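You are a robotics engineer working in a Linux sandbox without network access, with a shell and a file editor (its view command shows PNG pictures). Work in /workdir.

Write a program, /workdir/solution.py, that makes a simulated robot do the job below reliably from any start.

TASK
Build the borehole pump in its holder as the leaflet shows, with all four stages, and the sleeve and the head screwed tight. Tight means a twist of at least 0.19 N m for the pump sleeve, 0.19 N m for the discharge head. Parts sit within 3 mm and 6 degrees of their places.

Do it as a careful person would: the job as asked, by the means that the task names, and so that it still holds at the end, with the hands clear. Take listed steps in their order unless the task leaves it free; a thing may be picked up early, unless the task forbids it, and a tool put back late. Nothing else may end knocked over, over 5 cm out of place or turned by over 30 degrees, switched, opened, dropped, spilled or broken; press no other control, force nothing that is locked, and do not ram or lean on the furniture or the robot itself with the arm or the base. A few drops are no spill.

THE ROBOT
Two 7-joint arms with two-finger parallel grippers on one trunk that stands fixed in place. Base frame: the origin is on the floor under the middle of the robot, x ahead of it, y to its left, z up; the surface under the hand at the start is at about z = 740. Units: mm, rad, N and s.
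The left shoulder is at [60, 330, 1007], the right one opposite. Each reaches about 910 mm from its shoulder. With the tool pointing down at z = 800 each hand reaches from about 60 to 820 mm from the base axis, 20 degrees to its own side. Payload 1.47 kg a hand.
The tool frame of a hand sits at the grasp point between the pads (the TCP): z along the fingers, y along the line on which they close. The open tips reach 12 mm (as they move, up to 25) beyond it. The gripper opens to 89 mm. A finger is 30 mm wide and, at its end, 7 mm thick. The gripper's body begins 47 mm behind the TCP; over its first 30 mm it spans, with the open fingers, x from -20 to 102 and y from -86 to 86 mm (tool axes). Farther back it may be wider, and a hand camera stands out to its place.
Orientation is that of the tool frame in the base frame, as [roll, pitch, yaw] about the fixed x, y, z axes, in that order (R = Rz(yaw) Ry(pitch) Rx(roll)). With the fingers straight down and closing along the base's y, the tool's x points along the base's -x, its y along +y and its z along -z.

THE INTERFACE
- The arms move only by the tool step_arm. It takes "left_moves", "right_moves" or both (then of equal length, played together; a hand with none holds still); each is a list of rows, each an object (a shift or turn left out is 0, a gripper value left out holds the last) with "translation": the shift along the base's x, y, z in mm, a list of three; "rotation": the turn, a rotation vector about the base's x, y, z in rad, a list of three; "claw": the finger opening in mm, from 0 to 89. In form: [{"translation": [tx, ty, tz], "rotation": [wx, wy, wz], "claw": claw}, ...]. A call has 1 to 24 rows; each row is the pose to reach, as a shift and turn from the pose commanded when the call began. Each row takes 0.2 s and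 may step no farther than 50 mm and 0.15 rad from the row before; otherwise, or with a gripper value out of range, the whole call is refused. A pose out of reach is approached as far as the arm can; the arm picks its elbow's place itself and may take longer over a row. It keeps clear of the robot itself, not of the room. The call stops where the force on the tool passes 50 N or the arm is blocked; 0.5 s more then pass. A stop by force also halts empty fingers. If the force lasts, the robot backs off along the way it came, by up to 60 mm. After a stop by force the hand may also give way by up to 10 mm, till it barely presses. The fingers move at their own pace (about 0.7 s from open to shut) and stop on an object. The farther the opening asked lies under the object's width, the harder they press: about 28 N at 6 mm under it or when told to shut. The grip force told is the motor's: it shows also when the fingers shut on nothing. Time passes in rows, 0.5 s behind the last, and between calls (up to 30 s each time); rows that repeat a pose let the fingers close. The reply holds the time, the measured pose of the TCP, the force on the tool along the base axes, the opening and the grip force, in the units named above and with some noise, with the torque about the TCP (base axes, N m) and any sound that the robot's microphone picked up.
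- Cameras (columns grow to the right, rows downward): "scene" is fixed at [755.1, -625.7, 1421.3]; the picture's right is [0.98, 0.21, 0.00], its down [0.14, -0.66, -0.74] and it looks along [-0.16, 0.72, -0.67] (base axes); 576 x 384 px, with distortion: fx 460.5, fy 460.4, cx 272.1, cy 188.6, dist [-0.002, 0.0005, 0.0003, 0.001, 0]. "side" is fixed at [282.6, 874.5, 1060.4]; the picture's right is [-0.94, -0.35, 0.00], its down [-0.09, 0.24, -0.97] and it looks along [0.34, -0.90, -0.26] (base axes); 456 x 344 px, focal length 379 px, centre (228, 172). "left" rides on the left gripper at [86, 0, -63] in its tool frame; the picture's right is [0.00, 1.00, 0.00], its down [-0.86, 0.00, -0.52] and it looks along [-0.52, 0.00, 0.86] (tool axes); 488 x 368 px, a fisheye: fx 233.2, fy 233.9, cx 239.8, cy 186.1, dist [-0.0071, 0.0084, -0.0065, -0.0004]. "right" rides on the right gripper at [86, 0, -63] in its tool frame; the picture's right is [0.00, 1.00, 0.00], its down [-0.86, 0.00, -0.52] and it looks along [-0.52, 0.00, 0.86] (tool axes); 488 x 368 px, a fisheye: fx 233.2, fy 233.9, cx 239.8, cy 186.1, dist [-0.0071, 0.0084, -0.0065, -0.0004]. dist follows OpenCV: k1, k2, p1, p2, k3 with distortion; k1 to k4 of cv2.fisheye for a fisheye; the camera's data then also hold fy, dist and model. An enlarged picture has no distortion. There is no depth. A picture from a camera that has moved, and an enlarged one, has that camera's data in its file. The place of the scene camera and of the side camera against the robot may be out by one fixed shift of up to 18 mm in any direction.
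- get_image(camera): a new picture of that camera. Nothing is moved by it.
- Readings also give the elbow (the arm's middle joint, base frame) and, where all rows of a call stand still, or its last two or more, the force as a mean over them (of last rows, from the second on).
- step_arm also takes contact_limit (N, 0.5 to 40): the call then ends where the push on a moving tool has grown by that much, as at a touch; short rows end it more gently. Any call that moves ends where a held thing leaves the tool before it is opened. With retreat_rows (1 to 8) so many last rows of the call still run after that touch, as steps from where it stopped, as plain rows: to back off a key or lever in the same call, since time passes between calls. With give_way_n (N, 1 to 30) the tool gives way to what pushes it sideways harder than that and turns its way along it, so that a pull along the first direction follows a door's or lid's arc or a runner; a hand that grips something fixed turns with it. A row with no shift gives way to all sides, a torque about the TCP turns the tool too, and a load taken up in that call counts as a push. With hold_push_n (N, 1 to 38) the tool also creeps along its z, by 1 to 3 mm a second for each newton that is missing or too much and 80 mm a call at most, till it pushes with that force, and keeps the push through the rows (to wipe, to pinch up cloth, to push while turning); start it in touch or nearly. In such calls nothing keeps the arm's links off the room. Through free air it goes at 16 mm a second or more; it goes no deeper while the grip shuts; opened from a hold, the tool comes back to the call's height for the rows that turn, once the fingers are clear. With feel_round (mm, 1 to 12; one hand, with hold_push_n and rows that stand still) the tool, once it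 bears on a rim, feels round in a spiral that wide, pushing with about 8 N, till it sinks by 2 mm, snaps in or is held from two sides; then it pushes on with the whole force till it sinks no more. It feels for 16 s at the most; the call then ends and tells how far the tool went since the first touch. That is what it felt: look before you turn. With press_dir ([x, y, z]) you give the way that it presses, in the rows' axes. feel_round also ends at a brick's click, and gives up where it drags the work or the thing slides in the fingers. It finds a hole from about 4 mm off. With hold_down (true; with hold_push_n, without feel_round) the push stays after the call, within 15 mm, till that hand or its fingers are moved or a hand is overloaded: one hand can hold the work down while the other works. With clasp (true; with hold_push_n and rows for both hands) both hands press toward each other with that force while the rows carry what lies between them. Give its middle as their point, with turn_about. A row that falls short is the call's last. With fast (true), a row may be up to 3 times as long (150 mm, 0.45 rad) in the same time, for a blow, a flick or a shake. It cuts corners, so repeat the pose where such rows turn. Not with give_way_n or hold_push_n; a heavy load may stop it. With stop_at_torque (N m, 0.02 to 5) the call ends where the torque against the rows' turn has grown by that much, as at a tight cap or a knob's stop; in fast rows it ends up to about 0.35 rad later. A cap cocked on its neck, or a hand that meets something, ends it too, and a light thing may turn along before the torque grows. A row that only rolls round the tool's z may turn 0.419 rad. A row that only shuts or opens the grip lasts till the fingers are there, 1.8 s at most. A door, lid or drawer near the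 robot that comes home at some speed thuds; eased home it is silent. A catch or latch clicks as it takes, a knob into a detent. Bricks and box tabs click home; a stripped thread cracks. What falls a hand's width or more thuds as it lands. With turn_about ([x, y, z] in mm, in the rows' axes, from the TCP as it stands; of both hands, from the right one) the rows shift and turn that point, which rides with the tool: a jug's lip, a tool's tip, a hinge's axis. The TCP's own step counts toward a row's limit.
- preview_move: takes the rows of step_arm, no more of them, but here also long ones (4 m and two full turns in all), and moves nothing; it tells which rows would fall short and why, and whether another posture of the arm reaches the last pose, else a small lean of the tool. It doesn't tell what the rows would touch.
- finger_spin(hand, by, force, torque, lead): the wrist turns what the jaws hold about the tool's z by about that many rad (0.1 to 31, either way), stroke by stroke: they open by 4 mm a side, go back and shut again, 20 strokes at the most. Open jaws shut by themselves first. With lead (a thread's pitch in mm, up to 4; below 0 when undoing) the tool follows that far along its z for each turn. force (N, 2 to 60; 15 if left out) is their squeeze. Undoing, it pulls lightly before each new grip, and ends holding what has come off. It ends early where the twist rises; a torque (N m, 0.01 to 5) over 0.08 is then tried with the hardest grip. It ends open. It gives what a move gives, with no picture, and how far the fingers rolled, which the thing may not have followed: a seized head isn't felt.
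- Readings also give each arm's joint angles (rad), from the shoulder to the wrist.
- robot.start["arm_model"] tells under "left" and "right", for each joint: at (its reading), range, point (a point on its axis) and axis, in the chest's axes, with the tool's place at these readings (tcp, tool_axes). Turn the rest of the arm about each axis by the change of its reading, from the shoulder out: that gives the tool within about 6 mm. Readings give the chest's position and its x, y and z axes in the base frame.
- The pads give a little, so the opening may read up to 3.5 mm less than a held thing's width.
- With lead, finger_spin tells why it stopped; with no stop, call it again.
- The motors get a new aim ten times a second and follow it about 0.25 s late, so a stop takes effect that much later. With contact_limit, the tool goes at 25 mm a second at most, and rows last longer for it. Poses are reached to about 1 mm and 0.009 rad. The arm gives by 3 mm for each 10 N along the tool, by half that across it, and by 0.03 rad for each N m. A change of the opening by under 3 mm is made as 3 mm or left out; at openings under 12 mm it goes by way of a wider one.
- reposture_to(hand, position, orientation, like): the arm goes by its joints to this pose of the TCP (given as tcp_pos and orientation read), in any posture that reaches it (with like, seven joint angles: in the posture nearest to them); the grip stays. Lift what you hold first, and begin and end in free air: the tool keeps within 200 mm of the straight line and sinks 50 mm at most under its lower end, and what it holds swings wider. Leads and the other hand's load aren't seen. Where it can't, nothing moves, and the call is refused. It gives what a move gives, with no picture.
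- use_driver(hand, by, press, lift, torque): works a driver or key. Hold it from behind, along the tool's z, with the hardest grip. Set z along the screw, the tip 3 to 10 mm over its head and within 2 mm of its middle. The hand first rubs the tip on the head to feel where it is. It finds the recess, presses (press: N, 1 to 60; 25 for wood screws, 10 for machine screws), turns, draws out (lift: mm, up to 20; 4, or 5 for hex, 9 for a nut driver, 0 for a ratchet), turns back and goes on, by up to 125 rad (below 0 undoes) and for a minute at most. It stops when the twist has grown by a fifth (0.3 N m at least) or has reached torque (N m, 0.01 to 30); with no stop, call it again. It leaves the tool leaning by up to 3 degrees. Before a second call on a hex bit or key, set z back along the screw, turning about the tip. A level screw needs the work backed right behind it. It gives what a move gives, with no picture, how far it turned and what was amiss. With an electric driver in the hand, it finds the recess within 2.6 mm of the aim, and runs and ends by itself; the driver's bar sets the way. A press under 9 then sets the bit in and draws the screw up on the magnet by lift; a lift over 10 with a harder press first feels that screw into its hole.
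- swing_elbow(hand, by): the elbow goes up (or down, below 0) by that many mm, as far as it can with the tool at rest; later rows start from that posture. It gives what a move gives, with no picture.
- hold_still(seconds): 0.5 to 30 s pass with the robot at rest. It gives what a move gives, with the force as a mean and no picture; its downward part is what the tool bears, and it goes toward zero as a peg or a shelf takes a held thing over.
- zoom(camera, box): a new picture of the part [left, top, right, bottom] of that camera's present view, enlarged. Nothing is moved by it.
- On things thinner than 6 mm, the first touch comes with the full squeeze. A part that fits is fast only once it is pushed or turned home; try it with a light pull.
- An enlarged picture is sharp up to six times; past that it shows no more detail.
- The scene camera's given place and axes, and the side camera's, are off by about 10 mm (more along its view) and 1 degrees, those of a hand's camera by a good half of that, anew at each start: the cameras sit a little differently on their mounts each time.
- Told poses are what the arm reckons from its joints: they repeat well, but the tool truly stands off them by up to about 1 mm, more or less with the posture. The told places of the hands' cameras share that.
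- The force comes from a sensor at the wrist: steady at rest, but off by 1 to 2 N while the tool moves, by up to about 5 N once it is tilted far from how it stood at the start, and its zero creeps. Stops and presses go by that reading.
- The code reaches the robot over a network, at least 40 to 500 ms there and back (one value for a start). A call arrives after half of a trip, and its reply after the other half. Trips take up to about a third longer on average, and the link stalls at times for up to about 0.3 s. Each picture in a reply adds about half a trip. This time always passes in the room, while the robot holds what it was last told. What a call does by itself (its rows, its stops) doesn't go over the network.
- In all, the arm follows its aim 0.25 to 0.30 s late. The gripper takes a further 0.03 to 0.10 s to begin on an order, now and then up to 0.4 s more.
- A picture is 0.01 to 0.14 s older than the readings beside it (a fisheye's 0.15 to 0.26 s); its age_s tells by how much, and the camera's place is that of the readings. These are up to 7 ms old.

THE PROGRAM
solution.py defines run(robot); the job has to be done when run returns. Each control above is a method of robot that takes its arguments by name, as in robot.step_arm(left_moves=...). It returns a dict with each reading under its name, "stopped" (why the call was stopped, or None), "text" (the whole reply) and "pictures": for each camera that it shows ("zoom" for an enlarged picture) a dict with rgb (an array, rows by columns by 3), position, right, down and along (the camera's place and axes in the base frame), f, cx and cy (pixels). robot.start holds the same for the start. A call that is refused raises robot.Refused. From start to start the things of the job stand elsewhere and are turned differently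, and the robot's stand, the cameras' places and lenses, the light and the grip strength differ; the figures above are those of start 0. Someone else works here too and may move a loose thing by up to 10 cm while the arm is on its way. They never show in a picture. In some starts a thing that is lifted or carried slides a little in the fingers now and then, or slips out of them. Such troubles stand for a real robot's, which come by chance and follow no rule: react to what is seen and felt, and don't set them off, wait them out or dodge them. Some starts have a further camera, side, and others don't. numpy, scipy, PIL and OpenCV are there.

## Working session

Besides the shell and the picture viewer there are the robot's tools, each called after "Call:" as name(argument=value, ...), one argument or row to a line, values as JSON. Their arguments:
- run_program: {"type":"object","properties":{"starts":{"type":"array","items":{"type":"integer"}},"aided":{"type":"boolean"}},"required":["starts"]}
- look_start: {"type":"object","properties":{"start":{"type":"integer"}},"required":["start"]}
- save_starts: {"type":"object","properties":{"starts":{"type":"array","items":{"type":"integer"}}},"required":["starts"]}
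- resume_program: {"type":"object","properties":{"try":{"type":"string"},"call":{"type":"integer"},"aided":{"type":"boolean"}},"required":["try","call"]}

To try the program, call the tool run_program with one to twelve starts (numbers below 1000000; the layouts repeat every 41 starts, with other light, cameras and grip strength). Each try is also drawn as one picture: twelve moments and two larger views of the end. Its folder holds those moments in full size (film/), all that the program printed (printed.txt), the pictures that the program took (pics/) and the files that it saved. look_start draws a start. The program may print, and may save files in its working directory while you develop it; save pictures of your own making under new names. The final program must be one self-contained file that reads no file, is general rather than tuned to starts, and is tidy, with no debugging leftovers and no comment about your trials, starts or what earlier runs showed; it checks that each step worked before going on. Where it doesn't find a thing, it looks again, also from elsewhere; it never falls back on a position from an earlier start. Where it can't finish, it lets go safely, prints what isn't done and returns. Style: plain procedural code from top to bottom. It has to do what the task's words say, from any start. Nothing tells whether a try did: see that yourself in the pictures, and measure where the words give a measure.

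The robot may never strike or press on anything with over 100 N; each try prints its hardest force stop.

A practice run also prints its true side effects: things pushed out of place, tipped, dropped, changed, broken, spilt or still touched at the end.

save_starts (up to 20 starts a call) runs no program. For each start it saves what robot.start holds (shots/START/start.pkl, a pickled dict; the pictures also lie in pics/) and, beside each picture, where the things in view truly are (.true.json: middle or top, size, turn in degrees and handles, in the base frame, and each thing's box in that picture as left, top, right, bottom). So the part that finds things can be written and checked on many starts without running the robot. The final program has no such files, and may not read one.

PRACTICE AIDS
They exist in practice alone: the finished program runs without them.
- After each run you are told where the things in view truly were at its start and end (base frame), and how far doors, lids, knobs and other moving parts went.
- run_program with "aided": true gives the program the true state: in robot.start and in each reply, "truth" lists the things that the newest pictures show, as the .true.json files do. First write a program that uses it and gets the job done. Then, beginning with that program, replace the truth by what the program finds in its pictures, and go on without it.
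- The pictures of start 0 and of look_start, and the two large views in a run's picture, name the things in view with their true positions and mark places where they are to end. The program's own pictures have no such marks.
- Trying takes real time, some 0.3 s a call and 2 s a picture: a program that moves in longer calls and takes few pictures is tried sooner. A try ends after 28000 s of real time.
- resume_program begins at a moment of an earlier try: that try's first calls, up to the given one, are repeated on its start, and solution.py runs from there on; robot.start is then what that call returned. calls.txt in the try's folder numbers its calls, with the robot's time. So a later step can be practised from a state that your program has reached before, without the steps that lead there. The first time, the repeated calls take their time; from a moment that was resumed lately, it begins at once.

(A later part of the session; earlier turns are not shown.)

View /workdir/runs/054_start100009/film.png

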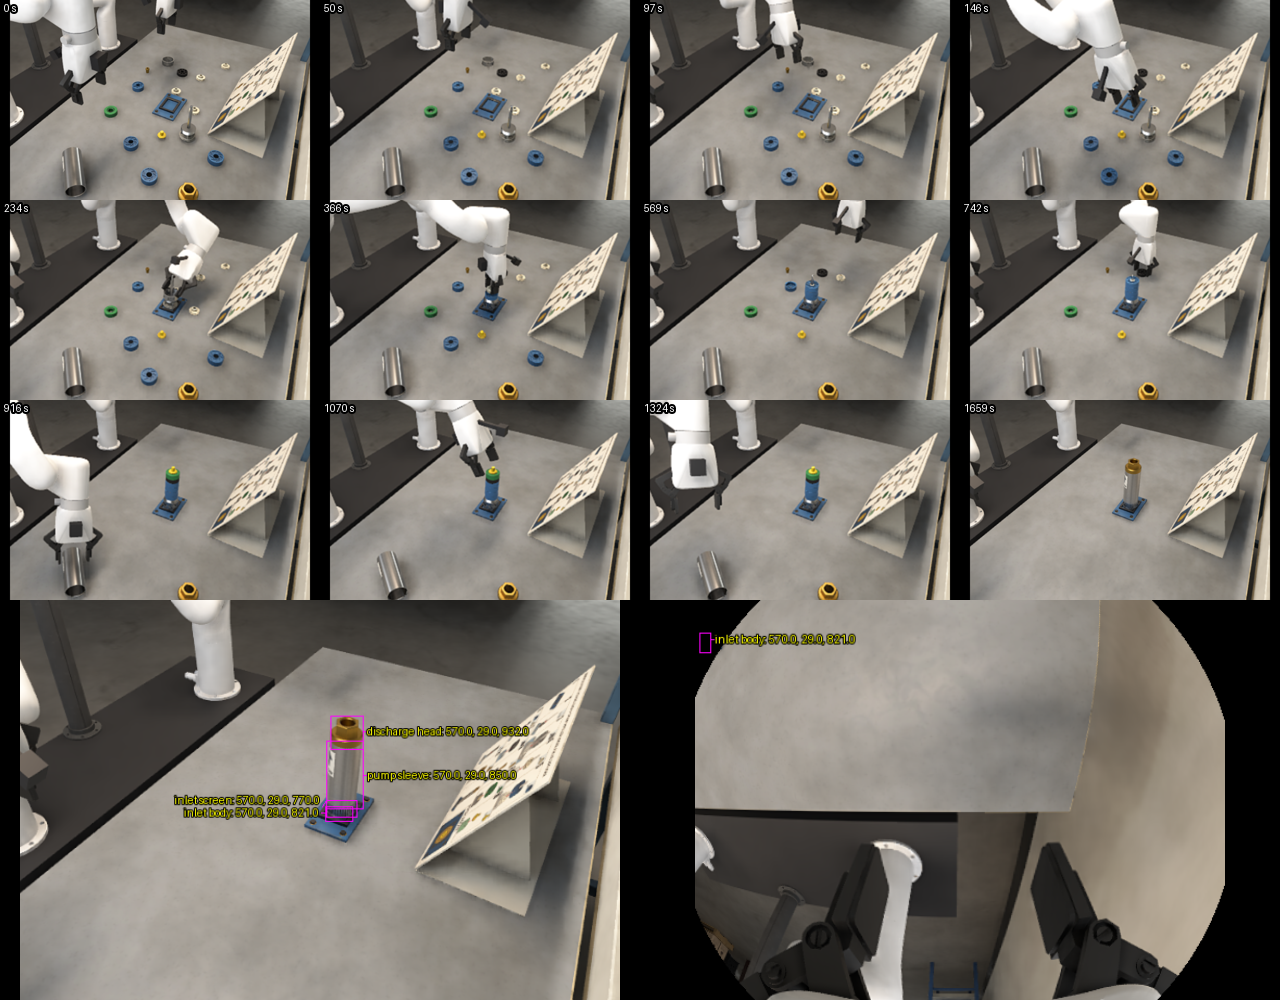

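```bash
cd /workdir; ls runs/054_start100009 runs/054_start100009/film; grep -h finger_spin runs/054_start10000*/calls.txt | cut -c1-260 | head -50
```

```text
runs/054_start100009:
calls.txt
film
film.png
pics
printed.txt
solution.py

runs/054_start100009/film:
00_0s.png
01_50s.png
02_97s.png
03_146s.png
04_234s.png
05_366s.png
06_569s.png
07_742s.png
08_916s.png
09_1070s.png
10_1324s.png
11_1659s.png
431 692.2 s finger_spin
432 726.3 s finger_spin
462 823.1 s finger_spin
463 857.1 s finger_spin
428 786.7 s finger_spin
429 813.5 s finger_spin
477 944.3 s finger_spin
478 979.4 s finger_spin
456 729.9 s finger_spin
457 764.0 s finger_spin
487 857.2 s finger_spin
488 894.3 s finger_spin
517 803.0 s finger_spin
518 837.8 s finger_spin
547 928.3 s finger_spin
548 962.8 s finger_spin
424 690.5 s finger_spin
425 733.0 s finger_spin
455 829.2 s finger_spin
456 863.3 s finger_spin
427 824.1 s finger_spin
428 850.0 s finger_spin
459 955.3 s finger_spin
460 989.1 s finger_spin
471 837.7 s finger_spin
472 879.3 s finger_spin
519 999.1 s finger_spin
520 1033.3 s finger_spin
429 682.2 s finger_spin
430 716.5 s finger_spin
458 804.7 s finger_spin
459 840.2 s finger_spin
429 848.1 s finger_spin
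430 883.2 s finger_spin
460 992.6 s finger_spin
461 1034.1 s finger_spin
700 1460.1 s finger_spin
701 1503.3 s finger_spin
732 1612.9 s finger_spin
733 1650.0 s finger_spin
```

```bash
cd /workdir; cp solution.py tmp/final_054.py; md5sum solution.py runs/054_start100004/solution.py
cat > solution.py <<'EOF'
import numpy as np
def run(robot):
    r = robot.start
    print(r.get('text', '')[:600])
    hand = min(('left', 'right'), key=lambda h: abs(r[h + '_tcp_pos'][0] - 570) + abs(r[h + '_tcp_pos'][1] - 130))
    key = hand + '_moves'
    r = robot.step_arm(**{key: [{'claw': 0.0}] * 4})
    zero = robot.hold_still(seconds=1)[hand + '_moment'][2]
    print(hand, 'grip', r[hand + '_grip_width'], r[hand + '_gripper_force'], 'zero', zero)
    for sign, count in ((-1, 6), (1, 22)):
        for _ in range(count):
            r = robot.step_arm(**{key: [{'rotation': [0, 0, sign * 0.012]}] * 3})
            twist = r[hand + '_moment'][2] - zero
            print(sign, 'yaw', r[hand + '_orientation'][2], 'twist', round(twist, 3))
            if sign < 0 and abs(twist) > 0.3:
                break
EOF
```

```text
09cbb6ec1812b7e262aeab412c521ad4  solution.py
09cbb6ec1812b7e262aeab412c521ad4  runs/054_start100004/solution.py
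```

Call:
resume_program(
  try="054_start100004",
  call=456,
)

```text
start 100004: the program ran to its end; ended at 897 s after 26 calls; force stops 0; side effects: bh head is still touched; picture: runs/055_start100004/film.png
truly, at the start (base frame, mm): inlet body middle [668.0, 62.0, 813.0], turned -139.0 degrees; inlet screen middle [502.0, 511.0, 752.0], turned 36.0 degrees; stage impeller middle [729.0, 185.0, 749.0], turned 95.0 degrees; stage diffuser middle [829.0, -43.0, 750.0], turned -157.0 degrees; stage impeller middle [696.0, 314.0, 749.0], turned 91.0 degrees; stage diffuser middle [760.0, 69.0, 750.0], turned 180.0 degrees; stage impeller middle [498.0, 253.0, 749.0], turned 18.0 degrees; stage diffuser middle [496.0, 7.0, 750.0], turned -119.0 degrees; stage impeller middle [646.0, 453.0, 749.0], turned 87.0 degrees; stage diffuser middle [466.0, 173.0, 750.0], turned 174.0 degrees; bearing spider middle [492.0, 375.0, 748.0], turned 120.0 degrees; flanged shaft bush middle [577.0, 290.0, 752.0], turned 177.0 degrees; valve seat middle [410.0, -71.0, 749.0], turned 64.0 degrees; valve poppet middle [639.0, -28.0, 754.0], turned -116.0 degrees; pump sleeve middle [678.0, -172.0, 769.0], turned 85.0 degrees; discharge head middle [518.0, -217.0, 762.0], turned -7.0 degrees
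truly, at the end (base frame, mm): inlet body middle [570.0, 130.0, 821.0], turned -88.0 degrees; inlet screen middle [571.0, 130.0, 770.0], turned 162.0 degrees; stage impeller middle [570.0, 130.0, 863.0], turned -148.0 degrees; stage diffuser middle [569.0, 130.0, 864.0], turned -125.0 degrees; stage impeller middle [570.0, 130.0, 843.0], turned -148.0 degrees; stage diffuser middle [570.0, 129.0, 844.0], turned -178.0 degrees; stage impeller middle [570.0, 130.0, 823.0], turned 92.0 degrees; stage diffuser middle [570.0, 130.0, 824.0], turned 4.0 degrees; stage impeller middle [570.0, 130.0, 803.0], turned 152.0 degrees; stage diffuser middle [570.0, 130.0, 804.0], turned -83.0 degrees; bearing spider middle [569.0, 130.0, 882.0], turned -161.0 degrees; flanged shaft bush middle [570.0, 130.0, 886.0], turned -77.0 degrees; valve seat middle [570.0, 130.0, 899.0], turned -157.0 degrees; valve poppet middle [569.0, 130.0, 915.0], turned -10.0 degrees; pump sleeve middle [570.0, 130.0, 850.0], turned -89.0 degrees; discharge head middle [570.0, 130.0, 932.0], turned 108.0 degrees
clock: 863.3
left_tcp_pos: [570.9, 129.8, 943.2]
left_orientation: [3.14, 0.017, -0.707]
left_wrist_force: [0.7, -0.2, -0.1]
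left_mean force: [0.59, -0.28, -0.25]
left_moment: [0.05, 0.09, 0.0]
left_grip_width: 72.8
left_gripper_force: 0.0
left_joint angles: [0.22, 0.298, 0.176, 1.731, -0.061, 1.133, -0.291]
left_elbow: [190.0, 291.0, 1271.8]
right_tcp_pos: [341.0, -459.8, 1037.1]
right_orientation: [3.14, -0.002, 0.0]
right_wrist_force: [0.2, 0.1, 0.2]
right_mean force: [0.07, 0.23, 0.35]
right_moment: [0.0, 0.03, 0.0]
right_grip_width: 68.5
right_gripper_force: 0.0
right_joint angles: [-0.41
left grip 56.1 28.0 zero 0.02
-1 yaw -0.708 twist 0.15
-1 yaw -0.711 twist 0.5
1 yaw -0.711 twist 0.3
1 yaw -0.703 twist -0.1
1 yaw -0.698 twist -0.13
1 yaw -0.682 twist -0.13
1 yaw -0.669 twist -0.14
1 yaw -0.658 twist -0.14
1 yaw -0.649 twist -0.17
1 yaw -0.642 twist -0.37
1 yaw -0.629 twist -0.35
1 yaw -0.618 twist -0.37
1 yaw -0.605 twist -0.36
1 yaw -0.595 twist -0.36
1 yaw -0.581 twist -0.37
1 yaw -0.571 twist -0.34
1 yaw -0.557 twist -0.36
1 yaw -0.546 twist -0.36
1 yaw -0.532 twist -0.34
1 yaw -0.522 twist -0.34
1 yaw -0.511 twist -0.34
1 yaw -0.492 twist -0.3
1 yaw -0.485 twist -0.32
1 yaw -0.473 twist -0.31
```

Call:
resume_program(
  try="054_start100004",
  call=425,
)

```text
start 100004: the program ran to its end; ended at 772 s after 30 calls; force stops 0; side effects: bh sleeve is still touched; picture: runs/056_start100004/film.png
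truly, at the start (base frame, mm): inlet body middle [668.0, 62.0, 813.0], turned -139.0 degrees; inlet screen middle [502.0, 511.0, 752.0], turned 36.0 degrees; stage impeller middle [729.0, 185.0, 749.0], turned 95.0 degrees; stage diffuser middle [829.0, -43.0, 750.0], turned -157.0 degrees; stage impeller middle [696.0, 314.0, 749.0], turned 91.0 degrees; stage diffuser middle [760.0, 69.0, 750.0], turned 180.0 degrees; stage impeller middle [498.0, 253.0, 749.0], turned 18.0 degrees; stage diffuser middle [496.0, 7.0, 750.0], turned -119.0 degrees; stage impeller middle [646.0, 453.0, 749.0], turned 87.0 degrees; stage diffuser middle [466.0, 173.0, 750.0], turned 174.0 degrees; bearing spider middle [492.0, 375.0, 748.0], turned 120.0 degrees; flanged shaft bush middle [577.0, 290.0, 752.0], turned 177.0 degrees; valve seat middle [410.0, -71.0, 749.0], turned 64.0 degrees; valve poppet middle [639.0, -28.0, 754.0], turned -116.0 degrees; pump sleeve middle [678.0, -172.0, 769.0], turned 85.0 degrees; discharge head middle [518.0, -217.0, 762.0], turned -7.0 degrees
truly, at the end (base frame, mm): inlet body middle [570.0, 130.0, 821.0], turned -88.0 degrees; inlet screen middle [571.0, 130.0, 770.0], turned 162.0 degrees; stage impeller middle [570.0, 129.0, 863.0], turned -149.0 degrees; stage diffuser middle [569.0, 129.0, 864.0], turned -125.0 degrees; stage impeller middle [570.0, 129.0, 843.0], turned -148.0 degrees; stage diffuser middle [570.0, 129.0, 844.0], turned -178.0 degrees; stage impeller middle [570.0, 130.0, 823.0], turned 92.0 degrees; stage diffuser middle [570.0, 130.0, 824.0], turned 3.0 degrees; stage impeller middle [570.0, 130.0, 803.0], turned 152.0 degrees; stage diffuser middle [570.0, 130.0, 804.0], turned -84.0 degrees; bearing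 spider middle [569.0, 129.0, 882.0], turned -161.0 degrees; flanged shaft bush middle [570.0, 129.0, 886.0], turned -78.0 degrees; valve seat middle [570.0, 130.0, 899.0], turned -157.0 degrees; valve poppet middle [570.0, 130.0, 915.0], turned -11.0 degrees; pump sleeve middle [570.0, 130.0, 851.0], turned -82.0 degrees; discharge head middle [518.0, -217.0, 762.0], turned -7.0 degrees
clock: 733.0
left_tcp_pos: [570.5, 129.8, 912.9]
left_orientation: [3.136, -0.004, -1.042]
left_wrist_force: [0.7, -0.4, -0.3]
left_mean force: [0.75, -0.49, -0.35]
left_moment: [0.09, 0.08, -0.01]
left_grip_width: 73.2
left_gripper_force: 0.0
left_joint angles: [0.178, 0.316, 0.218, 1.805, -0.072, 1.03, -0.62]
left_elbow: [196.0, 294.0, 1269.8]
right_tcp_pos: [340.1, -459.7, 1037.0]
right_orientation: [-3.14, 0.002, 0.0]
right_wrist_force: [0.1, 0.3, 0.7]
right_mean force: [0.06, 0.3, 0.57]
right_moment: [-0.04, 0.01, 0.0]
right_grip_width: 68.5
right_gripper_force: 0.0
right_joint angles: [-
left grip 57.7 27.9 zero -0.01
-1 yaw -1.047 twist 0.09
-1 yaw -1.062 twist 0.08
-1 yaw -1.068 twist 0.1
-1 yaw -1.084 twist 0.06
-1 yaw -1.094 twist 0.15
-1 yaw -1.096 twist 0.53
1 yaw -1.096 twist 0.32
1 yaw -1.089 twist -0.09
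1 yaw -1.077 twist -0.07
1 yaw -1.065 twist -0.09
1 yaw -1.054 twist -0.09
1 yaw -1.046 twist -0.08
1 yaw -1.031 twist -0.11
1 yaw -1.016 twist -0.08
1 yaw -1.003 twist -0.08
1 yaw -0.993 twist -0.08
1 yaw -0.984 twist -0.2
1 yaw -0.976 twist -0.3
1 yaw -0.969 twist -0.34
1 yaw -0.949 twist -0.31
1 yaw -0.942 twist -0.33
1 yaw -0.929 twist -0.34
1 yaw -0.921 twist -0.33
1 yaw -0.902 twist -0.34
1 yaw -0.895 twist -0.34
1 yaw -0.88 twist -0.33
1 yaw -0.873 twist -0.34
1 yaw -0.853 twist -0.32
```

```bash
cd /workdir; cp tmp/final_054.py solution.py; md5sum solution.py
```

```text
09cbb6ec1812b7e262aeab412c521ad4  solution.py
```

Call:
run_program(
  starts=[100010,100011,100012,100013,100014,100015,100016,100017,100018,100019,100020],
  aided=false,
)

```text
start 100010: the program ran to its end; ended at 979 s after 508 calls; force stops 0; side effects: none; picture: runs/057_start100010/film.png
truly, at the start (base frame, mm): inlet body middle [554.0, 82.0, 813.0], turned -10.0 degrees; inlet screen middle [655.0, 445.0, 752.0], turned -1.0 degrees; stage impeller middle [424.0, 311.0, 749.0], turned 158.0 degrees; stage diffuser middle [401.0, -89.0, 750.0], turned 96.0 degrees; stage impeller middle [561.0, 400.0, 749.0], turned 10.0 degrees; stage diffuser middle [491.0, -241.0, 750.0], turned -118.0 degrees; stage impeller middle [451.0, 210.0, 749.0], turned -90.0 degrees; stage diffuser middle [537.0, 304.0, 750.0], turned -173.0 degrees; stage impeller middle [492.0, 485.0, 749.0], turned 12.0 degrees; stage diffuser middle [693.0, 113.0, 750.0], turned 163.0 degrees; bearing spider middle [656.0, 287.0, 748.0], turned -49.0 degrees; flanged shaft bush middle [479.0, 566.0, 752.0], turned 102.0 degrees; valve seat middle [712.0, -140.0, 749.0],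 turned 168.0 degrees; valve poppet middle [503.0, -110.0, 754.0], turned -149.0 degrees; pump sleeve middle [408.0, 35.0, 769.0], turned -152.0 degrees; discharge head middle [804.0, -21.0, 762.0], turned -11.0 degrees
truly, at the end (base frame, mm): inlet body middle [570.0, 179.0, 821.0], turned -88.0 degrees; inlet screen middle [570.0, 180.0, 770.0], turned -30.0 degrees; stage impeller middle [570.0, 179.0, 863.0], turned -88.0 degrees; stage diffuser middle [570.0, 179.0, 844.0], turned -126.0 degrees; stage impeller middle [570.0, 179.0, 823.0], turned 93.0 degrees; stage diffuser middle [570.0, 180.0, 864.0], turned -18.0 degrees; stage impeller middle [570.0, 179.0, 803.0], turned 31.0 degrees; stage diffuser middle [570.0, 180.0, 804.0], turned -88.0 degrees; stage impeller middle [570.0, 180.0, 843.0], turned 30.0 degrees; stage diffuser middle [570.0, 179.0, 824.0], turned -90.0 degrees; bearing spider middle [570.0, 179.0, 882.0], turned 39.0 degrees; flanged shaft bush middle [570.0, 179.0, 886.0], turned 138.0 degrees; valve seat middle [570.0, 179.0, 899.0], turned 135.0 degrees; valve poppet middle [570.0, 180.0, 915.0], turned -22.0 degrees; pump sleeve middle [570.0, 179.0, 850.0], turned -14.0 degrees; discharge head middle [570.0, 179.0, 932.0], turned 3.0 degrees
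Trying again: the body slipped out of the fingers.
Trying again: the seat slipped out of the fingers.
The pump is built, with the sleeve and the head screwed tight.

start 100011: the program ran to its end; ended at 864 s after 479 calls; force stops 0; side effects: none; picture: runs/057_start100011/film.png
truly, at the start (base frame, mm): inlet body middle [624.0, 199.0, 813.0], turned -80.0 degrees; inlet screen middle [753.0, -143.0, 752.0], turned -77.0 degrees; stage impeller middle [447.0, 216.0, 749.0], turned -115.0 degrees; stage diffuser middle [482.0, 132.0, 750.0], turned 74.0 degrees; stage impeller middle [630.0, 333.0, 749.0], turned -20.0 degrees; stage diffuser middle [764.0, -268.0, 750.0], turned 21.0 degrees; stage impeller middle [517.0, 207.0, 749.0], turned 2.0 degrees; stage diffuser middle [709.0, 103.0, 750.0], turned 6.0 degrees; stage impeller middle [527.0, 489.0, 749.0], turned 114.0 degrees; stage diffuser middle [433.0, -131.0, 750.0], turned -83.0 degrees; bearing spider middle [760.0, 324.0, 748.0], turned 129.0 degrees; flanged shaft bush middle [580.0, 413.0, 752.0], turned -48.0 degrees; valve seat middle [533.0, 47.0, 749.0], turned -11.0 degrees; valve poppet middle [553.0, -62.0, 754.0], turned 4.0 degrees; pump sleeve middle [656.0, -198.0, 769.0], turned -171.0 degrees; discharge head middle [722.0, -47.0, 762.0], turned 82.0 degrees
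truly, at the end (base frame, mm): inlet body middle [620.0, 80.0, 821.0], turned -89.0 degrees; inlet screen middle [620.0, 80.0, 770.0], turned -94.0 degrees; stage impeller middle [620.0, 80.0, 863.0], turned 151.0 degrees; stage diffuser middle [620.0, 80.0, 824.0], turned 165.0 degrees; stage impeller middle [620.0, 80.0, 843.0], turned 93.0 degrees; stage diffuser middle [620.0, 80.0, 864.0], turned 111.0 degrees; stage impeller middle [620.0, 80.0, 823.0], turned 31.0 degrees; stage diffuser middle [621.0, 80.0, 804.0], turned -5.0 degrees; stage impeller middle [620.0, 80.0, 803.0], turned 151.0 degrees; stage diffuser middle [620.0, 80.0, 844.0], turned 39.0 degrees; bearing spider middle [620.0, 80.0, 882.0], turned 116.0 degrees; flanged shaft bush middle [620.0, 80.0, 886.0], turned 15.0 degrees; valve seat middle [620.0, 81.0, 899.0], turned -25.0 degrees; valve poppet middle [620.0, 81.0, 915.0], turned 113.0 degrees; pump sleeve middle [620.0, 80.0, 850.0], turned -29.0 degrees; discharge head middle [620.0, 80.0, 932.0], turned 160.0 degrees
The pump is built, with the sleeve and the head screwed tight.

start 100012: the program ran to its end; ended at 1053 s after 487 calls; force stops 0; side effects: none; picture: runs/057_start100012/film.png
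truly, at the start (base frame, mm): inlet body middle [463.0, 131.0, 813.0], turned -80.0 degrees; inlet screen middle [371.0, 22.0, 752.0], turned 35.0 degrees; stage impeller middle [707.0, 360.0, 749.0], turned -110.0 degrees; stage diffuser middle [644.0, -138.0, 750.0], turned -10.0 degrees; stage impeller middle [598.0, 398.0, 749.0], turned -18.0 degrees; stage diffuser middle [786.0, -309.0, 750.0], turned 113.0 degrees; stage impeller middle [629.0, 83.0, 749.0], turned -30.0 degrees; stage diffuser middle [561.0, -244.0, 750.0], turned -115.0 degrees; stage impeller middle [666.0, 239.0, 749.0], turned 166.0 degrees; stage diffuser middle [506.0, -398.0, 750.0], turned -47.0 degrees; bearing spider middle [328.0, 170.0, 748.0], turned -108.0 degrees; flanged shaft bush middle [648.0, -75.0, 752.0], turned 15.0 degrees; valve seat middle [350.0, -310.0, 749.0], turned -162.0 degrees; valve poppet middle [503.0, -76.0, 754.0], turned 99.0 degrees; pump sleeve middle [439.0, -127.0, 769.0], turned -52.0 degrees; discharge head middle [733.0, -181.0, 762.0], turned 30.0 degrees
truly, at the end (base frame, mm): inlet body middle [570.0, -20.0, 821.0], turned -91.0 degrees; inlet screen middle [570.0, -19.0, 770.0], turned -149.0 degrees; stage impeller middle [570.0, -20.0, 863.0], turned -91.0 degrees; stage diffuser middle [570.0, -20.0, 804.0], turned 96.0 degrees; stage impeller middle [570.0, -20.0, 823.0], turned 29.0 degrees; stage diffuser middle [570.0, -20.0, 864.0], turned -159.0 degrees; stage impeller middle [570.0, -20.0, 803.0], turned 28.0 degrees; stage diffuser middle [571.0, -20.0, 844.0], turned 1.0 degrees; stage impeller middle [570.0, -20.0, 843.0], turned -94.0 degrees; stage diffuser middle [571.0, -20.0, 824.0], turned 87.0 degrees; bearing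 spider middle [570.0, -19.0, 882.0], turned -154.0 degrees; flanged shaft bush middle [570.0, -20.0, 886.0], turned 46.0 degrees; valve seat middle [570.0, -19.0, 899.0], turned -58.0 degrees; valve poppet middle [571.0, -19.0, 915.0], turned 55.0 degrees; pump sleeve middle [570.0, -20.0, 850.0], turned -26.0 degrees; discharge head middle [570.0, -20.0, 932.0], turned 148.0 degrees
The pump is built, with the sleeve and the head screwed tight.

start 100013: the program ran to its end; ended at 1077 s after 583 calls; force stops 0; side effects: none; picture: runs/057_start100013/film.png
truly, at the start (base frame, mm): inlet body middle [569.0, 244.0, 813.0], turned 160.0 degrees; inlet screen middle [453.0, 396.0, 752.0], turned 157.0 degrees; stage impeller middle [773.0, 208.0, 749.0], turned -145.0 degrees; stage diffuser middle [523.0, 11.0, 750.0], turned -95.0 degrees; stage impeller middle [565.0, 388.0, 749.0], turned 166.0 degrees; stage diffuser middle [796.0, -90.0, 750.0], turned -92.0 degrees; stage impeller middle [684.0, 264.0, 749.0], turned 138.0 degrees; stage diffuser middle [395.0, -30.0, 750.0], turned -80.0 degrees; stage impeller middle [493.0, 288.0, 749.0], turned -92.0 degrees; stage diffuser middle [822.0, -190.0, 750.0], turned -37.0 degrees; bearing spider middle [670.0, 413.0, 748.0], turned 67.0 degrees; flanged shaft bush middle [548.0, 128.0, 752.0], turned 177.0 degrees; valve seat middle [389.0, -158.0, 749.0], turned -107.0 degrees; valve poppet middle [606.0, 48.0, 754.0], turned -144.0 degrees; pump sleeve middle [636.0, -162.0, 769.0], turned 113.0 degrees; discharge head middle [722.0, 46.0, 762.0], turned -70.0 degrees
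truly, at the end (base frame, mm): inlet body middle [620.0, 130.0, 821.0], turned 89.0 degrees; inlet screen middle [621.0, 130.0, 770.0], turned -66.0 degrees; stage impeller middle [620.0, 130.0, 863.0], turned -90.0 degrees; stage diffuser middle [621.0, 130.0, 804.0], turned 19.0 degrees; stage impeller middle [620.0, 130.0, 803.0], turned -89.0 degrees; stage diffuser middle [620.0, 130.0, 864.0], turned 19.0 degrees; stage impeller middle [620.0, 130.0, 823.0], turned -151.0 degrees; stage diffuser middle [620.0, 130.0, 824.0], turned 38.0 degrees; stage impeller middle [620.0, 130.0, 843.0], turned -92.0 degrees; stage diffuser middle [620.0, 130.0, 844.0], turned 6.0 degrees; bearing spider middle [620.0, 130.0, 882.0], turned 141.0 degrees; flanged shaft bush middle [620.0, 130.0, 886.0], turned -85.0 degrees; valve seat middle [620.0, 130.0, 899.0], turned -170.0 degrees; valve poppet middle [620.0, 129.0, 915.0], turned -128.0 degrees; pump sleeve middle [620.0, 130.0, 850.0], turned -17.0 degrees; discharge head middle [620.0, 130.0, 932.0], turned -60.0 degrees
Trying again: the bush was not gripped.
Trying again: the diffuser slipped out of the fingers.
The pump is built, with the sleeve and the head screwed tight.

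start 100014: the program ran to its end; ended at 1064 s after 550 calls; force stops 0; side effects: none; picture: runs/057_start100014/film.png
truly, at the start (base frame, mm): inlet body middle [672.0, 220.0, 813.0], turned 139.0 degrees; inlet screen middle [697.0, 341.0, 752.0], turned -139.0 degrees; stage impeller middle [541.0, 264.0, 749.0], turned -146.0 degrees; stage diffuser middle [641.0, 83.0, 750.0], turned -129.0 degrees; stage impeller middle [443.0, 422.0, 749.0], turned -10.0 degrees; stage diffuser middle [523.0, 2.0, 750.0], turned -80.0 degrees; stage impeller middle [445.0, 356.0, 749.0], turned -111.0 degrees; stage diffuser middle [653.0, -81.0, 750.0], turned 98.0 degrees; stage impeller middle [492.0, 121.0, 749.0], turned -3.0 degrees; stage diffuser middle [769.0, -79.0, 750.0], turned 144.0 degrees; bearing spider middle [545.0, 335.0, 748.0], turned -97.0 degrees; flanged shaft bush middle [509.0, 195.0, 752.0], turned 90.0 degrees; valve seat middle [407.0, -213.0, 749.0], turned -30.0 degrees; valve poppet middle [697.0, 3.0, 754.0], turned 143.0 degrees; pump sleeve middle [593.0, -211.0, 769.0], turned -71.0 degrees; discharge head middle [722.0, -214.0, 762.0], turned 22.0 degrees
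truly, at the end (base frame, mm): inlet body middle [570.0, 129.0, 821.0], turned 90.0 degrees; inlet screen middle [570.0, 129.0, 770.0], turned -2.0 degrees; stage impeller middle [570.0, 129.0, 823.0], turned -89.0 degrees; stage diffuser middle [570.0, 129.0, 804.0], turned -143.0 degrees; stage impeller middle [569.0, 129.0, 843.0], turned -91.0 degrees; stage diffuser middle [570.0, 129.0, 824.0], turned 41.0 degrees; stage impeller middle [569.0, 129.0, 863.0], turned -151.0 degrees; stage diffuser middle [569.0, 129.0, 864.0], turned 166.0 degrees; stage impeller middle [570.0, 129.0, 803.0], turned -30.0 degrees; stage diffuser middle [569.0, 129.0, 844.0], turned -170.0 degrees; bearing spider middle [569.0, 129.0, 882.0], turned -19.0 degrees; flanged shaft bush middle [569.0, 129.0, 886.0], turned 99.0 degrees; valve seat middle [569.0, 129.0, 899.0], turned 79.0 degrees; valve poppet middle [569.0, 129.0, 915.0], turned -141.0 degrees; pump sleeve middle [570.0, 129.0, 850.0], turned 154.0 degrees; discharge head middle [570.0, 129.0, 932.0], turned 145.0 degrees
Trying again: the impeller was not gripped.
Trying again: the sleeve slipped out of the fingers.
Trying again: the sleeve slipped out of the fingers.
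The pump is built, with the sleeve and the head screwed tight.

start 100015: the program ran to its end; ended at 903 s after 479 calls; force stops 0; side effects: none; picture: runs/057_start100015/film.png
truly, at the start (base frame, mm): inlet body middle [811.0, -95.0, 813.0], turned 99.0 degrees; inlet screen middle [597.0, 180.0, 752.0], turned -162.0 degrees; stage impeller middle [499.0, 326.0, 749.0], turned -59.0 degrees; stage diffuser middle [302.0, -122.0, 750.0], turned -95.0 degrees; stage impeller middle [658.0, 365.0, 749.0], turned 145.0 degrees; stage diffuser middle [828.0, -253.0, 750.0], turned -177.0 degrees; stage impeller middle [401.0, 82.0, 749.0], turned -124.0 degrees; stage diffuser middle [588.0, -80.0, 750.0], turned -18.0 degrees; stage impeller middle [589.0, 284.0, 749.0], turned -79.0 degrees; stage diffuser middle [473.0, -231.0, 750.0], turned 120.0 degrees; bearing spider middle [351.0, 174.0, 748.0], turned -88.0 degrees; flanged shaft bush middle [517.0, 24.0, 752.0], turned 170.0 degrees; valve seat middle [465.0, -346.0, 749.0], turned 22.0 degrees; valve poppet middle [404.0, -57.0, 754.0], turned 41.0 degrees; pump sleeve middle [690.0, 8.0, 769.0], turned 158.0 degrees; discharge head middle [638.0, -221.0, 762.0], turned -90.0 degrees
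truly, at the end (base frame, mm): inlet body middle [570.0, 29.0, 821.0], turned 91.0 degrees; inlet screen middle [569.0, 29.0, 770.0], turned 154.0 degrees; stage impeller middle [570.0, 29.0, 843.0], turned -30.0 degrees; stage diffuser middle [570.0, 29.0, 844.0], turned -20.0 degrees; stage impeller middle [570.0, 29.0, 823.0], turned 150.0 degrees; stage diffuser middle [570.0, 29.0, 864.0], turned -149.0 degrees; stage impeller middle [570.0, 29.0, 863.0], turned -30.0 degrees; stage diffuser middle [570.0, 30.0, 804.0], turned 59.0 degrees; stage impeller middle [570.0, 29.0, 803.0], turned 30.0 degrees; stage diffuser middle [569.0, 29.0, 824.0], turned -136.0 degrees; bearing spider middle [570.0, 29.0, 882.0], turned 3.0 degrees; flanged shaft bush middle [570.0, 29.0, 886.0], turned -53.0 degrees; valve seat middle [570.0, 29.0, 899.0], turned 140.0 degrees; valve poppet middle [570.0, 29.0, 915.0], turned 159.0 degrees; pump sleeve middle [570.0, 29.0, 850.0], turned -17.0 degrees; discharge head middle [570.0, 29.0, 932.0], turned 29.0 degrees
The pump is built, with the sleeve and the head screwed tight.

start 100016: the program ran to its end; ended at 1072 s after 533 calls; force stops 0; side effects: none; picture: runs/057_start100016/film.png
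truly, at the start (base frame, mm): inlet body middle [878.0, -80.0, 813.0], turned 21.0 degrees; inlet screen middle [510.0, 362.0, 752.0], turned 58.0 degrees; stage impeller middle [563.0, 508.0, 749.0], turned -131.0 degrees; stage diffuser middle [614.0, -73.0, 750.0], turned 117.0 degrees; stage impeller middle [703.0, 230.0, 749.0], turned -45.0 degrees; stage diffuser middle [351.0, -205.0, 750.0], turned -112.0 degrees; stage impeller middle [749.0, 10.0, 749.0], turned -36.0 degrees; stage diffuser middle [697.0, -249.0, 750.0], turned 121.0 degrees; stage impeller middle [573.0, 278.0, 749.0], turned -167.0 degrees; stage diffuser middle [526.0, 19.0, 750.0], turned 76.0 degrees; bearing spider middle [528.0, 176.0, 748.0], turned -157.0 degrees; flanged shaft bush middle [696.0, 395.0, 752.0], turned 126.0 degrees; valve seat middle [541.0, -155.0, 749.0], turned 174.0 degrees; valve poppet middle [399.0, 17.0, 754.0], turned -170.0 degrees; pump sleeve middle [741.0, 111.0, 769.0], turned -110.0 degrees; discharge head middle [737.0, -114.0, 762.0], turned -79.0 degrees
truly, at the end (base frame, mm): inlet body middle [620.0, 79.0, 821.0], turned 92.0 degrees; inlet screen middle [620.0, 80.0, 770.0], turned -144.0 degrees; stage impeller middle [620.0, 79.0, 803.0], turned -87.0 degrees; stage diffuser middle [620.0, 79.0, 824.0], turned -136.0 degrees; stage impeller middle [620.0, 79.0, 823.0], turned 39.0 degrees; stage diffuser middle [620.0, 79.0, 864.0], turned 32.0 degrees; stage impeller middle [620.0, 79.0, 863.0], turned -22.0 degrees; stage diffuser middle [620.0, 79.0, 844.0], turned -93.0 degrees; stage impeller middle [620.0, 79.0, 843.0], turned -88.0 degrees; stage diffuser middle [620.0, 79.0, 804.0], turned 63.0 degrees; bearing spider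 middle [620.0, 79.0, 882.0], turned -42.0 degrees; flanged shaft bush middle [620.0, 79.0, 886.0], turned -119.0 degrees; valve seat middle [620.0, 79.0, 899.0], turned -19.0 degrees; valve poppet middle [620.0, 79.0, 915.0], turned -4.0 degrees; pump sleeve middle [620.0, 79.0, 850.0], turned -29.0 degrees; discharge head middle [620.0, 79.0, 932.0], turned -1.0 degrees
Trying again: the screen slipped out of the fingers.
Trying again: the sleeve is no longer where it was.
The pump is built, with the sleeve and the head screwed tight.

start 100017: the program ran to its end; ended at 1080 s after 491 calls; force stops 0; side effects: none; picture: runs/057_start100017/film.png
truly, at the start (base frame, mm): inlet body middle [771.0, 190.0, 813.0], turned -50.0 degrees; inlet screen middle [669.0, 188.0, 752.0], turned 66.0 degrees; stage impeller middle [600.0, -53.0, 749.0], turned -24.0 degrees; stage diffuser middle [655.0, -333.0, 750.0], turned -166.0 degrees; stage impeller middle [546.0, 68.0, 749.0], turned 123.0 degrees; stage diffuser middle [543.0, -168.0, 750.0], turned -72.0 degrees; stage impeller middle [491.0, 136.0, 749.0], turned -169.0 degrees; stage diffuser middle [870.0, -121.0, 750.0], turned 173.0 degrees; stage impeller middle [676.0, 348.0, 749.0], turned -71.0 degrees; stage diffuser middle [530.0, -248.0, 750.0], turned 158.0 degrees; bearing spider middle [591.0, 378.0, 748.0], turned -153.0 degrees; flanged shaft bush middle [802.0, 415.0, 752.0], turned 179.0 degrees; valve seat middle [502.0, -66.0, 749.0], turned 33.0 degrees; valve poppet middle [801.0, -260.0, 754.0], turned 160.0 degrees; pump sleeve middle [739.0, -80.0, 769.0], turned 76.0 degrees; discharge head middle [701.0, -248.0, 762.0], turned 61.0 degrees
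truly, at the end (base frame, mm): inlet body middle [670.0, 29.0, 821.0], turned -90.0 degrees; inlet screen middle [670.0, 30.0, 770.0], turned 22.0 degrees; stage impeller middle [670.0, 29.0, 803.0], turned 91.0 degrees; stage diffuser middle [670.0, 29.0, 824.0], turned -62.0 degrees; stage impeller middle [670.0, 29.0, 823.0], turned -147.0 degrees; stage diffuser middle [670.0, 29.0, 804.0], turned -135.0 degrees; stage impeller middle [670.0, 29.0, 863.0], turned -92.0 degrees; stage diffuser middle [670.0, 29.0, 864.0], turned -112.0 degrees; stage impeller middle [670.0, 29.0, 843.0], turned 28.0 degrees; stage diffuser middle [670.0, 29.0, 844.0], turned -113.0 degrees; bearing spider middle [670.0, 29.0, 882.0], turned -94.0 degrees; flanged shaft bush middle [670.0, 29.0, 886.0], turned 175.0 degrees; valve seat middle [670.0, 29.0, 899.0], turned 138.0 degrees; valve poppet middle [670.0, 29.0, 915.0], turned -142.0 degrees; pump sleeve middle [670.0, 29.0, 850.0], turned -70.0 degrees; discharge head middle [670.0, 29.0, 932.0], turned 164.0 degrees
Trying again: the impeller was not gripped.
The pump is built, with the sleeve and the head screwed tight.

start 100018: the program ran to its end; ended at 1386 s after 565 calls; force stops 0; side effects: none; picture: runs/057_start100018/film.png
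truly, at the start (base frame, mm): inlet body middle [334.0, 132.0, 813.0], turned 140.0 degrees; inlet screen middle [653.0, 262.0, 752.0], turned 153.0 degrees; stage impeller middle [557.0, 442.0, 749.0], turned 106.0 degrees; stage diffuser middle [732.0, 46.0, 750.0], turned -127.0 degrees; stage impeller middle [563.0, 216.0, 749.0], turned 127.0 degrees; stage diffuser middle [363.0, 33.0, 750.0], turned 36.0 degrees; stage impeller middle [462.0, 198.0, 749.0], turned 2.0 degrees; stage diffuser middle [797.0, -99.0, 750.0], turned 158.0 degrees; stage impeller middle [340.0, 313.0, 749.0], turned 111.0 degrees; stage diffuser middle [513.0, -205.0, 750.0], turned -138.0 degrees; bearing spider middle [721.0, 375.0, 748.0], turned -153.0 degrees; flanged shaft bush middle [622.0, 148.0, 752.0], turned -129.0 degrees; valve seat middle [626.0, -313.0, 749.0], turned -143.0 degrees; valve poppet middle [681.0, -191.0, 754.0], turned -35.0 degrees; pump sleeve middle [452.0, 30.0, 769.0], turned -164.0 degrees; discharge head middle [587.0, -47.0, 762.0], turned -165.0 degrees
truly, at the end (base frame, mm): inlet body middle [570.0, 79.0, 821.0], turned 90.0 degrees; inlet screen middle [570.0, 79.0, 770.0], turned 136.0 degrees; stage impeller middle [570.0, 79.0, 823.0], turned -153.0 degrees; stage diffuser middle [569.0, 79.0, 844.0], turned -136.0 degrees; stage impeller middle [570.0, 79.0, 803.0], turned -150.0 degrees; stage diffuser middle [569.0, 79.0, 824.0], turned 133.0 degrees; stage impeller middle [570.0, 79.0, 843.0], turned 83.0 degrees; stage diffuser middle [570.0, 79.0, 864.0], turned 166.0 degrees; stage impeller middle [570.0, 79.0, 863.0], turned -157.0 degrees; stage diffuser middle [569.0, 79.0, 804.0], turned -25.0 degrees; bearing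 spider middle [570.0, 79.0, 882.0], turned -130.0 degrees; flanged shaft bush middle [570.0, 79.0, 886.0], turned 128.0 degrees; valve seat middle [570.0, 79.0, 899.0], turned -53.0 degrees; valve poppet middle [570.0, 80.0, 915.0], turned 57.0 degrees; pump sleeve middle [570.0, 79.0, 850.0], turned 95.0 degrees; discharge head middle [570.0, 79.0, 932.0], turned -75.0 degrees
Trying again: the diffuser was not gripped.
Trying again: the sleeve does not come tight.
The pump is built, with the sleeve and the head screwed tight.

start 100019: the program ran to its end; ended at 950 s after 468 calls; force stops 0; side effects: none; picture: runs/057_start100019/film.png
truly, at the start (base frame, mm): inlet body middle [606.0, 345.0, 813.0], turned -56.0 degrees; inlet screen middle [687.0, 482.0, 752.0], turned -12.0 degrees; stage impeller middle [713.0, 332.0, 749.0], turned 24.0 degrees; stage diffuser middle [628.0, 27.0, 750.0], turned -5.0 degrees; stage impeller middle [443.0, 527.0, 749.0], turned -167.0 degrees; stage diffuser middle [498.0, 194.0, 750.0], turned -160.0 degrees; stage impeller middle [453.0, 420.0, 749.0], turned 70.0 degrees; stage diffuser middle [812.0, -28.0, 750.0], turned 2.0 degrees; stage impeller middle [421.0, 116.0, 749.0], turned 132.0 degrees; stage diffuser middle [510.0, -10.0, 750.0], turned -42.0 degrees; bearing spider middle [444.0, 281.0, 748.0], turned -69.0 degrees; flanged shaft bush middle [366.0, 216.0, 752.0], turned 122.0 degrees; valve seat middle [525.0, -90.0, 749.0], turned -85.0 degrees; valve poppet middle [708.0, -51.0, 754.0], turned 44.0 degrees; pump sleeve middle [753.0, 78.0, 769.0], turned 88.0 degrees; discharge head middle [672.0, 191.0, 762.0], turned 178.0 degrees
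truly, at the end (base frame, mm): inlet body middle [570.0, 180.0, 821.0], turned -91.0 degrees; inlet screen middle [570.0, 180.0, 770.0], turned -40.0 degrees; stage impeller middle [570.0, 180.0, 803.0], turned 85.0 degrees; stage diffuser middle [570.0, 179.0, 804.0], turned 95.0 degrees; stage impeller middle [570.0, 180.0, 823.0], turned 90.0 degrees; stage diffuser middle [570.0, 180.0, 844.0], turned 5.0 degrees; stage impeller middle [570.0, 180.0, 863.0], turned 30.0 degrees; stage diffuser middle [570.0, 180.0, 864.0], turned 32.0 degrees; stage impeller middle [570.0, 180.0, 843.0], turned 90.0 degrees; stage diffuser middle [570.0, 180.0, 824.0], turned 78.0 degrees; bearing spider middle [570.0, 180.0, 882.0], turned -98.0 degrees; flanged shaft bush middle [570.0, 180.0, 886.0], turned 96.0 degrees; valve seat middle [570.0, 180.0, 899.0], turned 35.0 degrees; valve poppet middle [570.0, 180.0, 915.0], turned 91.0 degrees; pump sleeve middle [570.0, 180.0, 850.0], turned -26.0 degrees; discharge head middle [570.0, 180.0, 932.0], turned 116.0 degrees
The pump is built, with the sleeve and the head screwed tight.

start 100020: the program ran to its end; ended at 1104 s after 542 calls; force stops 0; side effects: none; picture: runs/057_start100020/film.png
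truly, at the start (base frame, mm): inlet body middle [678.0, 52.0, 813.0], turned -171.0 degrees; inlet screen middle [434.0, 125.0, 752.0], turned 171.0 degrees; stage impeller middle [442.0, 26.0, 749.0], turned -27.0 degrees; stage diffuser middle [489.0, -145.0, 750.0], turned -90.0 degrees; stage impeller middle [678.0, 232.0, 749.0], turned -50.0 degrees; stage diffuser middle [503.0, -65.0, 750.0], turned -174.0 degrees; stage impeller middle [532.0, 255.0, 749.0], turned -136.0 degrees; stage diffuser middle [627.0, -32.0, 750.0], turned 156.0 degrees; stage impeller middle [690.0, 402.0, 749.0], turned 136.0 degrees; stage diffuser middle [602.0, -157.0, 750.0], turned 62.0 degrees; bearing spider middle [497.0, 461.0, 748.0], turned 37.0 degrees; flanged shaft bush middle [533.0, 311.0, 752.0], turned 107.0 degrees; valve seat middle [644.0, -252.0, 749.0], turned 156.0 degrees; valve poppet middle [509.0, 52.0, 754.0], turned -137.0 degrees; pump sleeve middle [773.0, -198.0, 769.0], turned -107.0 degrees; discharge head middle [777.0, -48.0, 762.0], turned 40.0 degrees
truly, at the end (base frame, mm): inlet body middle [570.0, 79.0, 821.0], turned -88.0 degrees; inlet screen middle [570.0, 79.0, 770.0], turned 26.0 degrees; stage impeller middle [570.0, 80.0, 863.0], turned 91.0 degrees; stage diffuser middle [570.0, 79.0, 864.0], turned 38.0 degrees; stage impeller middle [570.0, 79.0, 823.0], turned 31.0 degrees; stage diffuser middle [570.0, 79.0, 824.0], turned -63.0 degrees; stage impeller middle [570.0, 80.0, 843.0], turned -88.0 degrees; stage diffuser middle [570.0, 80.0, 804.0], turned -133.0 degrees; stage impeller middle [570.0, 79.0, 803.0], turned -148.0 degrees; stage diffuser middle [570.0, 80.0, 844.0], turned -175.0 degrees; bearing spider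 middle [570.0, 79.0, 882.0], turned 83.0 degrees; flanged shaft bush middle [570.0, 79.0, 886.0], turned 173.0 degrees; valve seat middle [570.0, 79.0, 899.0], turned -66.0 degrees; valve poppet middle [571.0, 79.0, 915.0], turned -62.0 degrees; pump sleeve middle [570.0, 79.0, 850.0], turned 103.0 degrees; discharge head middle [570.0, 79.0, 932.0], turned 70.0 degrees
Trying again: the impeller slipped out of the fingers.
Trying again: the sleeve slipped out of the fingers.
Trying again: the head slipped out of the fingers.
The pump is built, with the sleeve and the head screwed tight.
```

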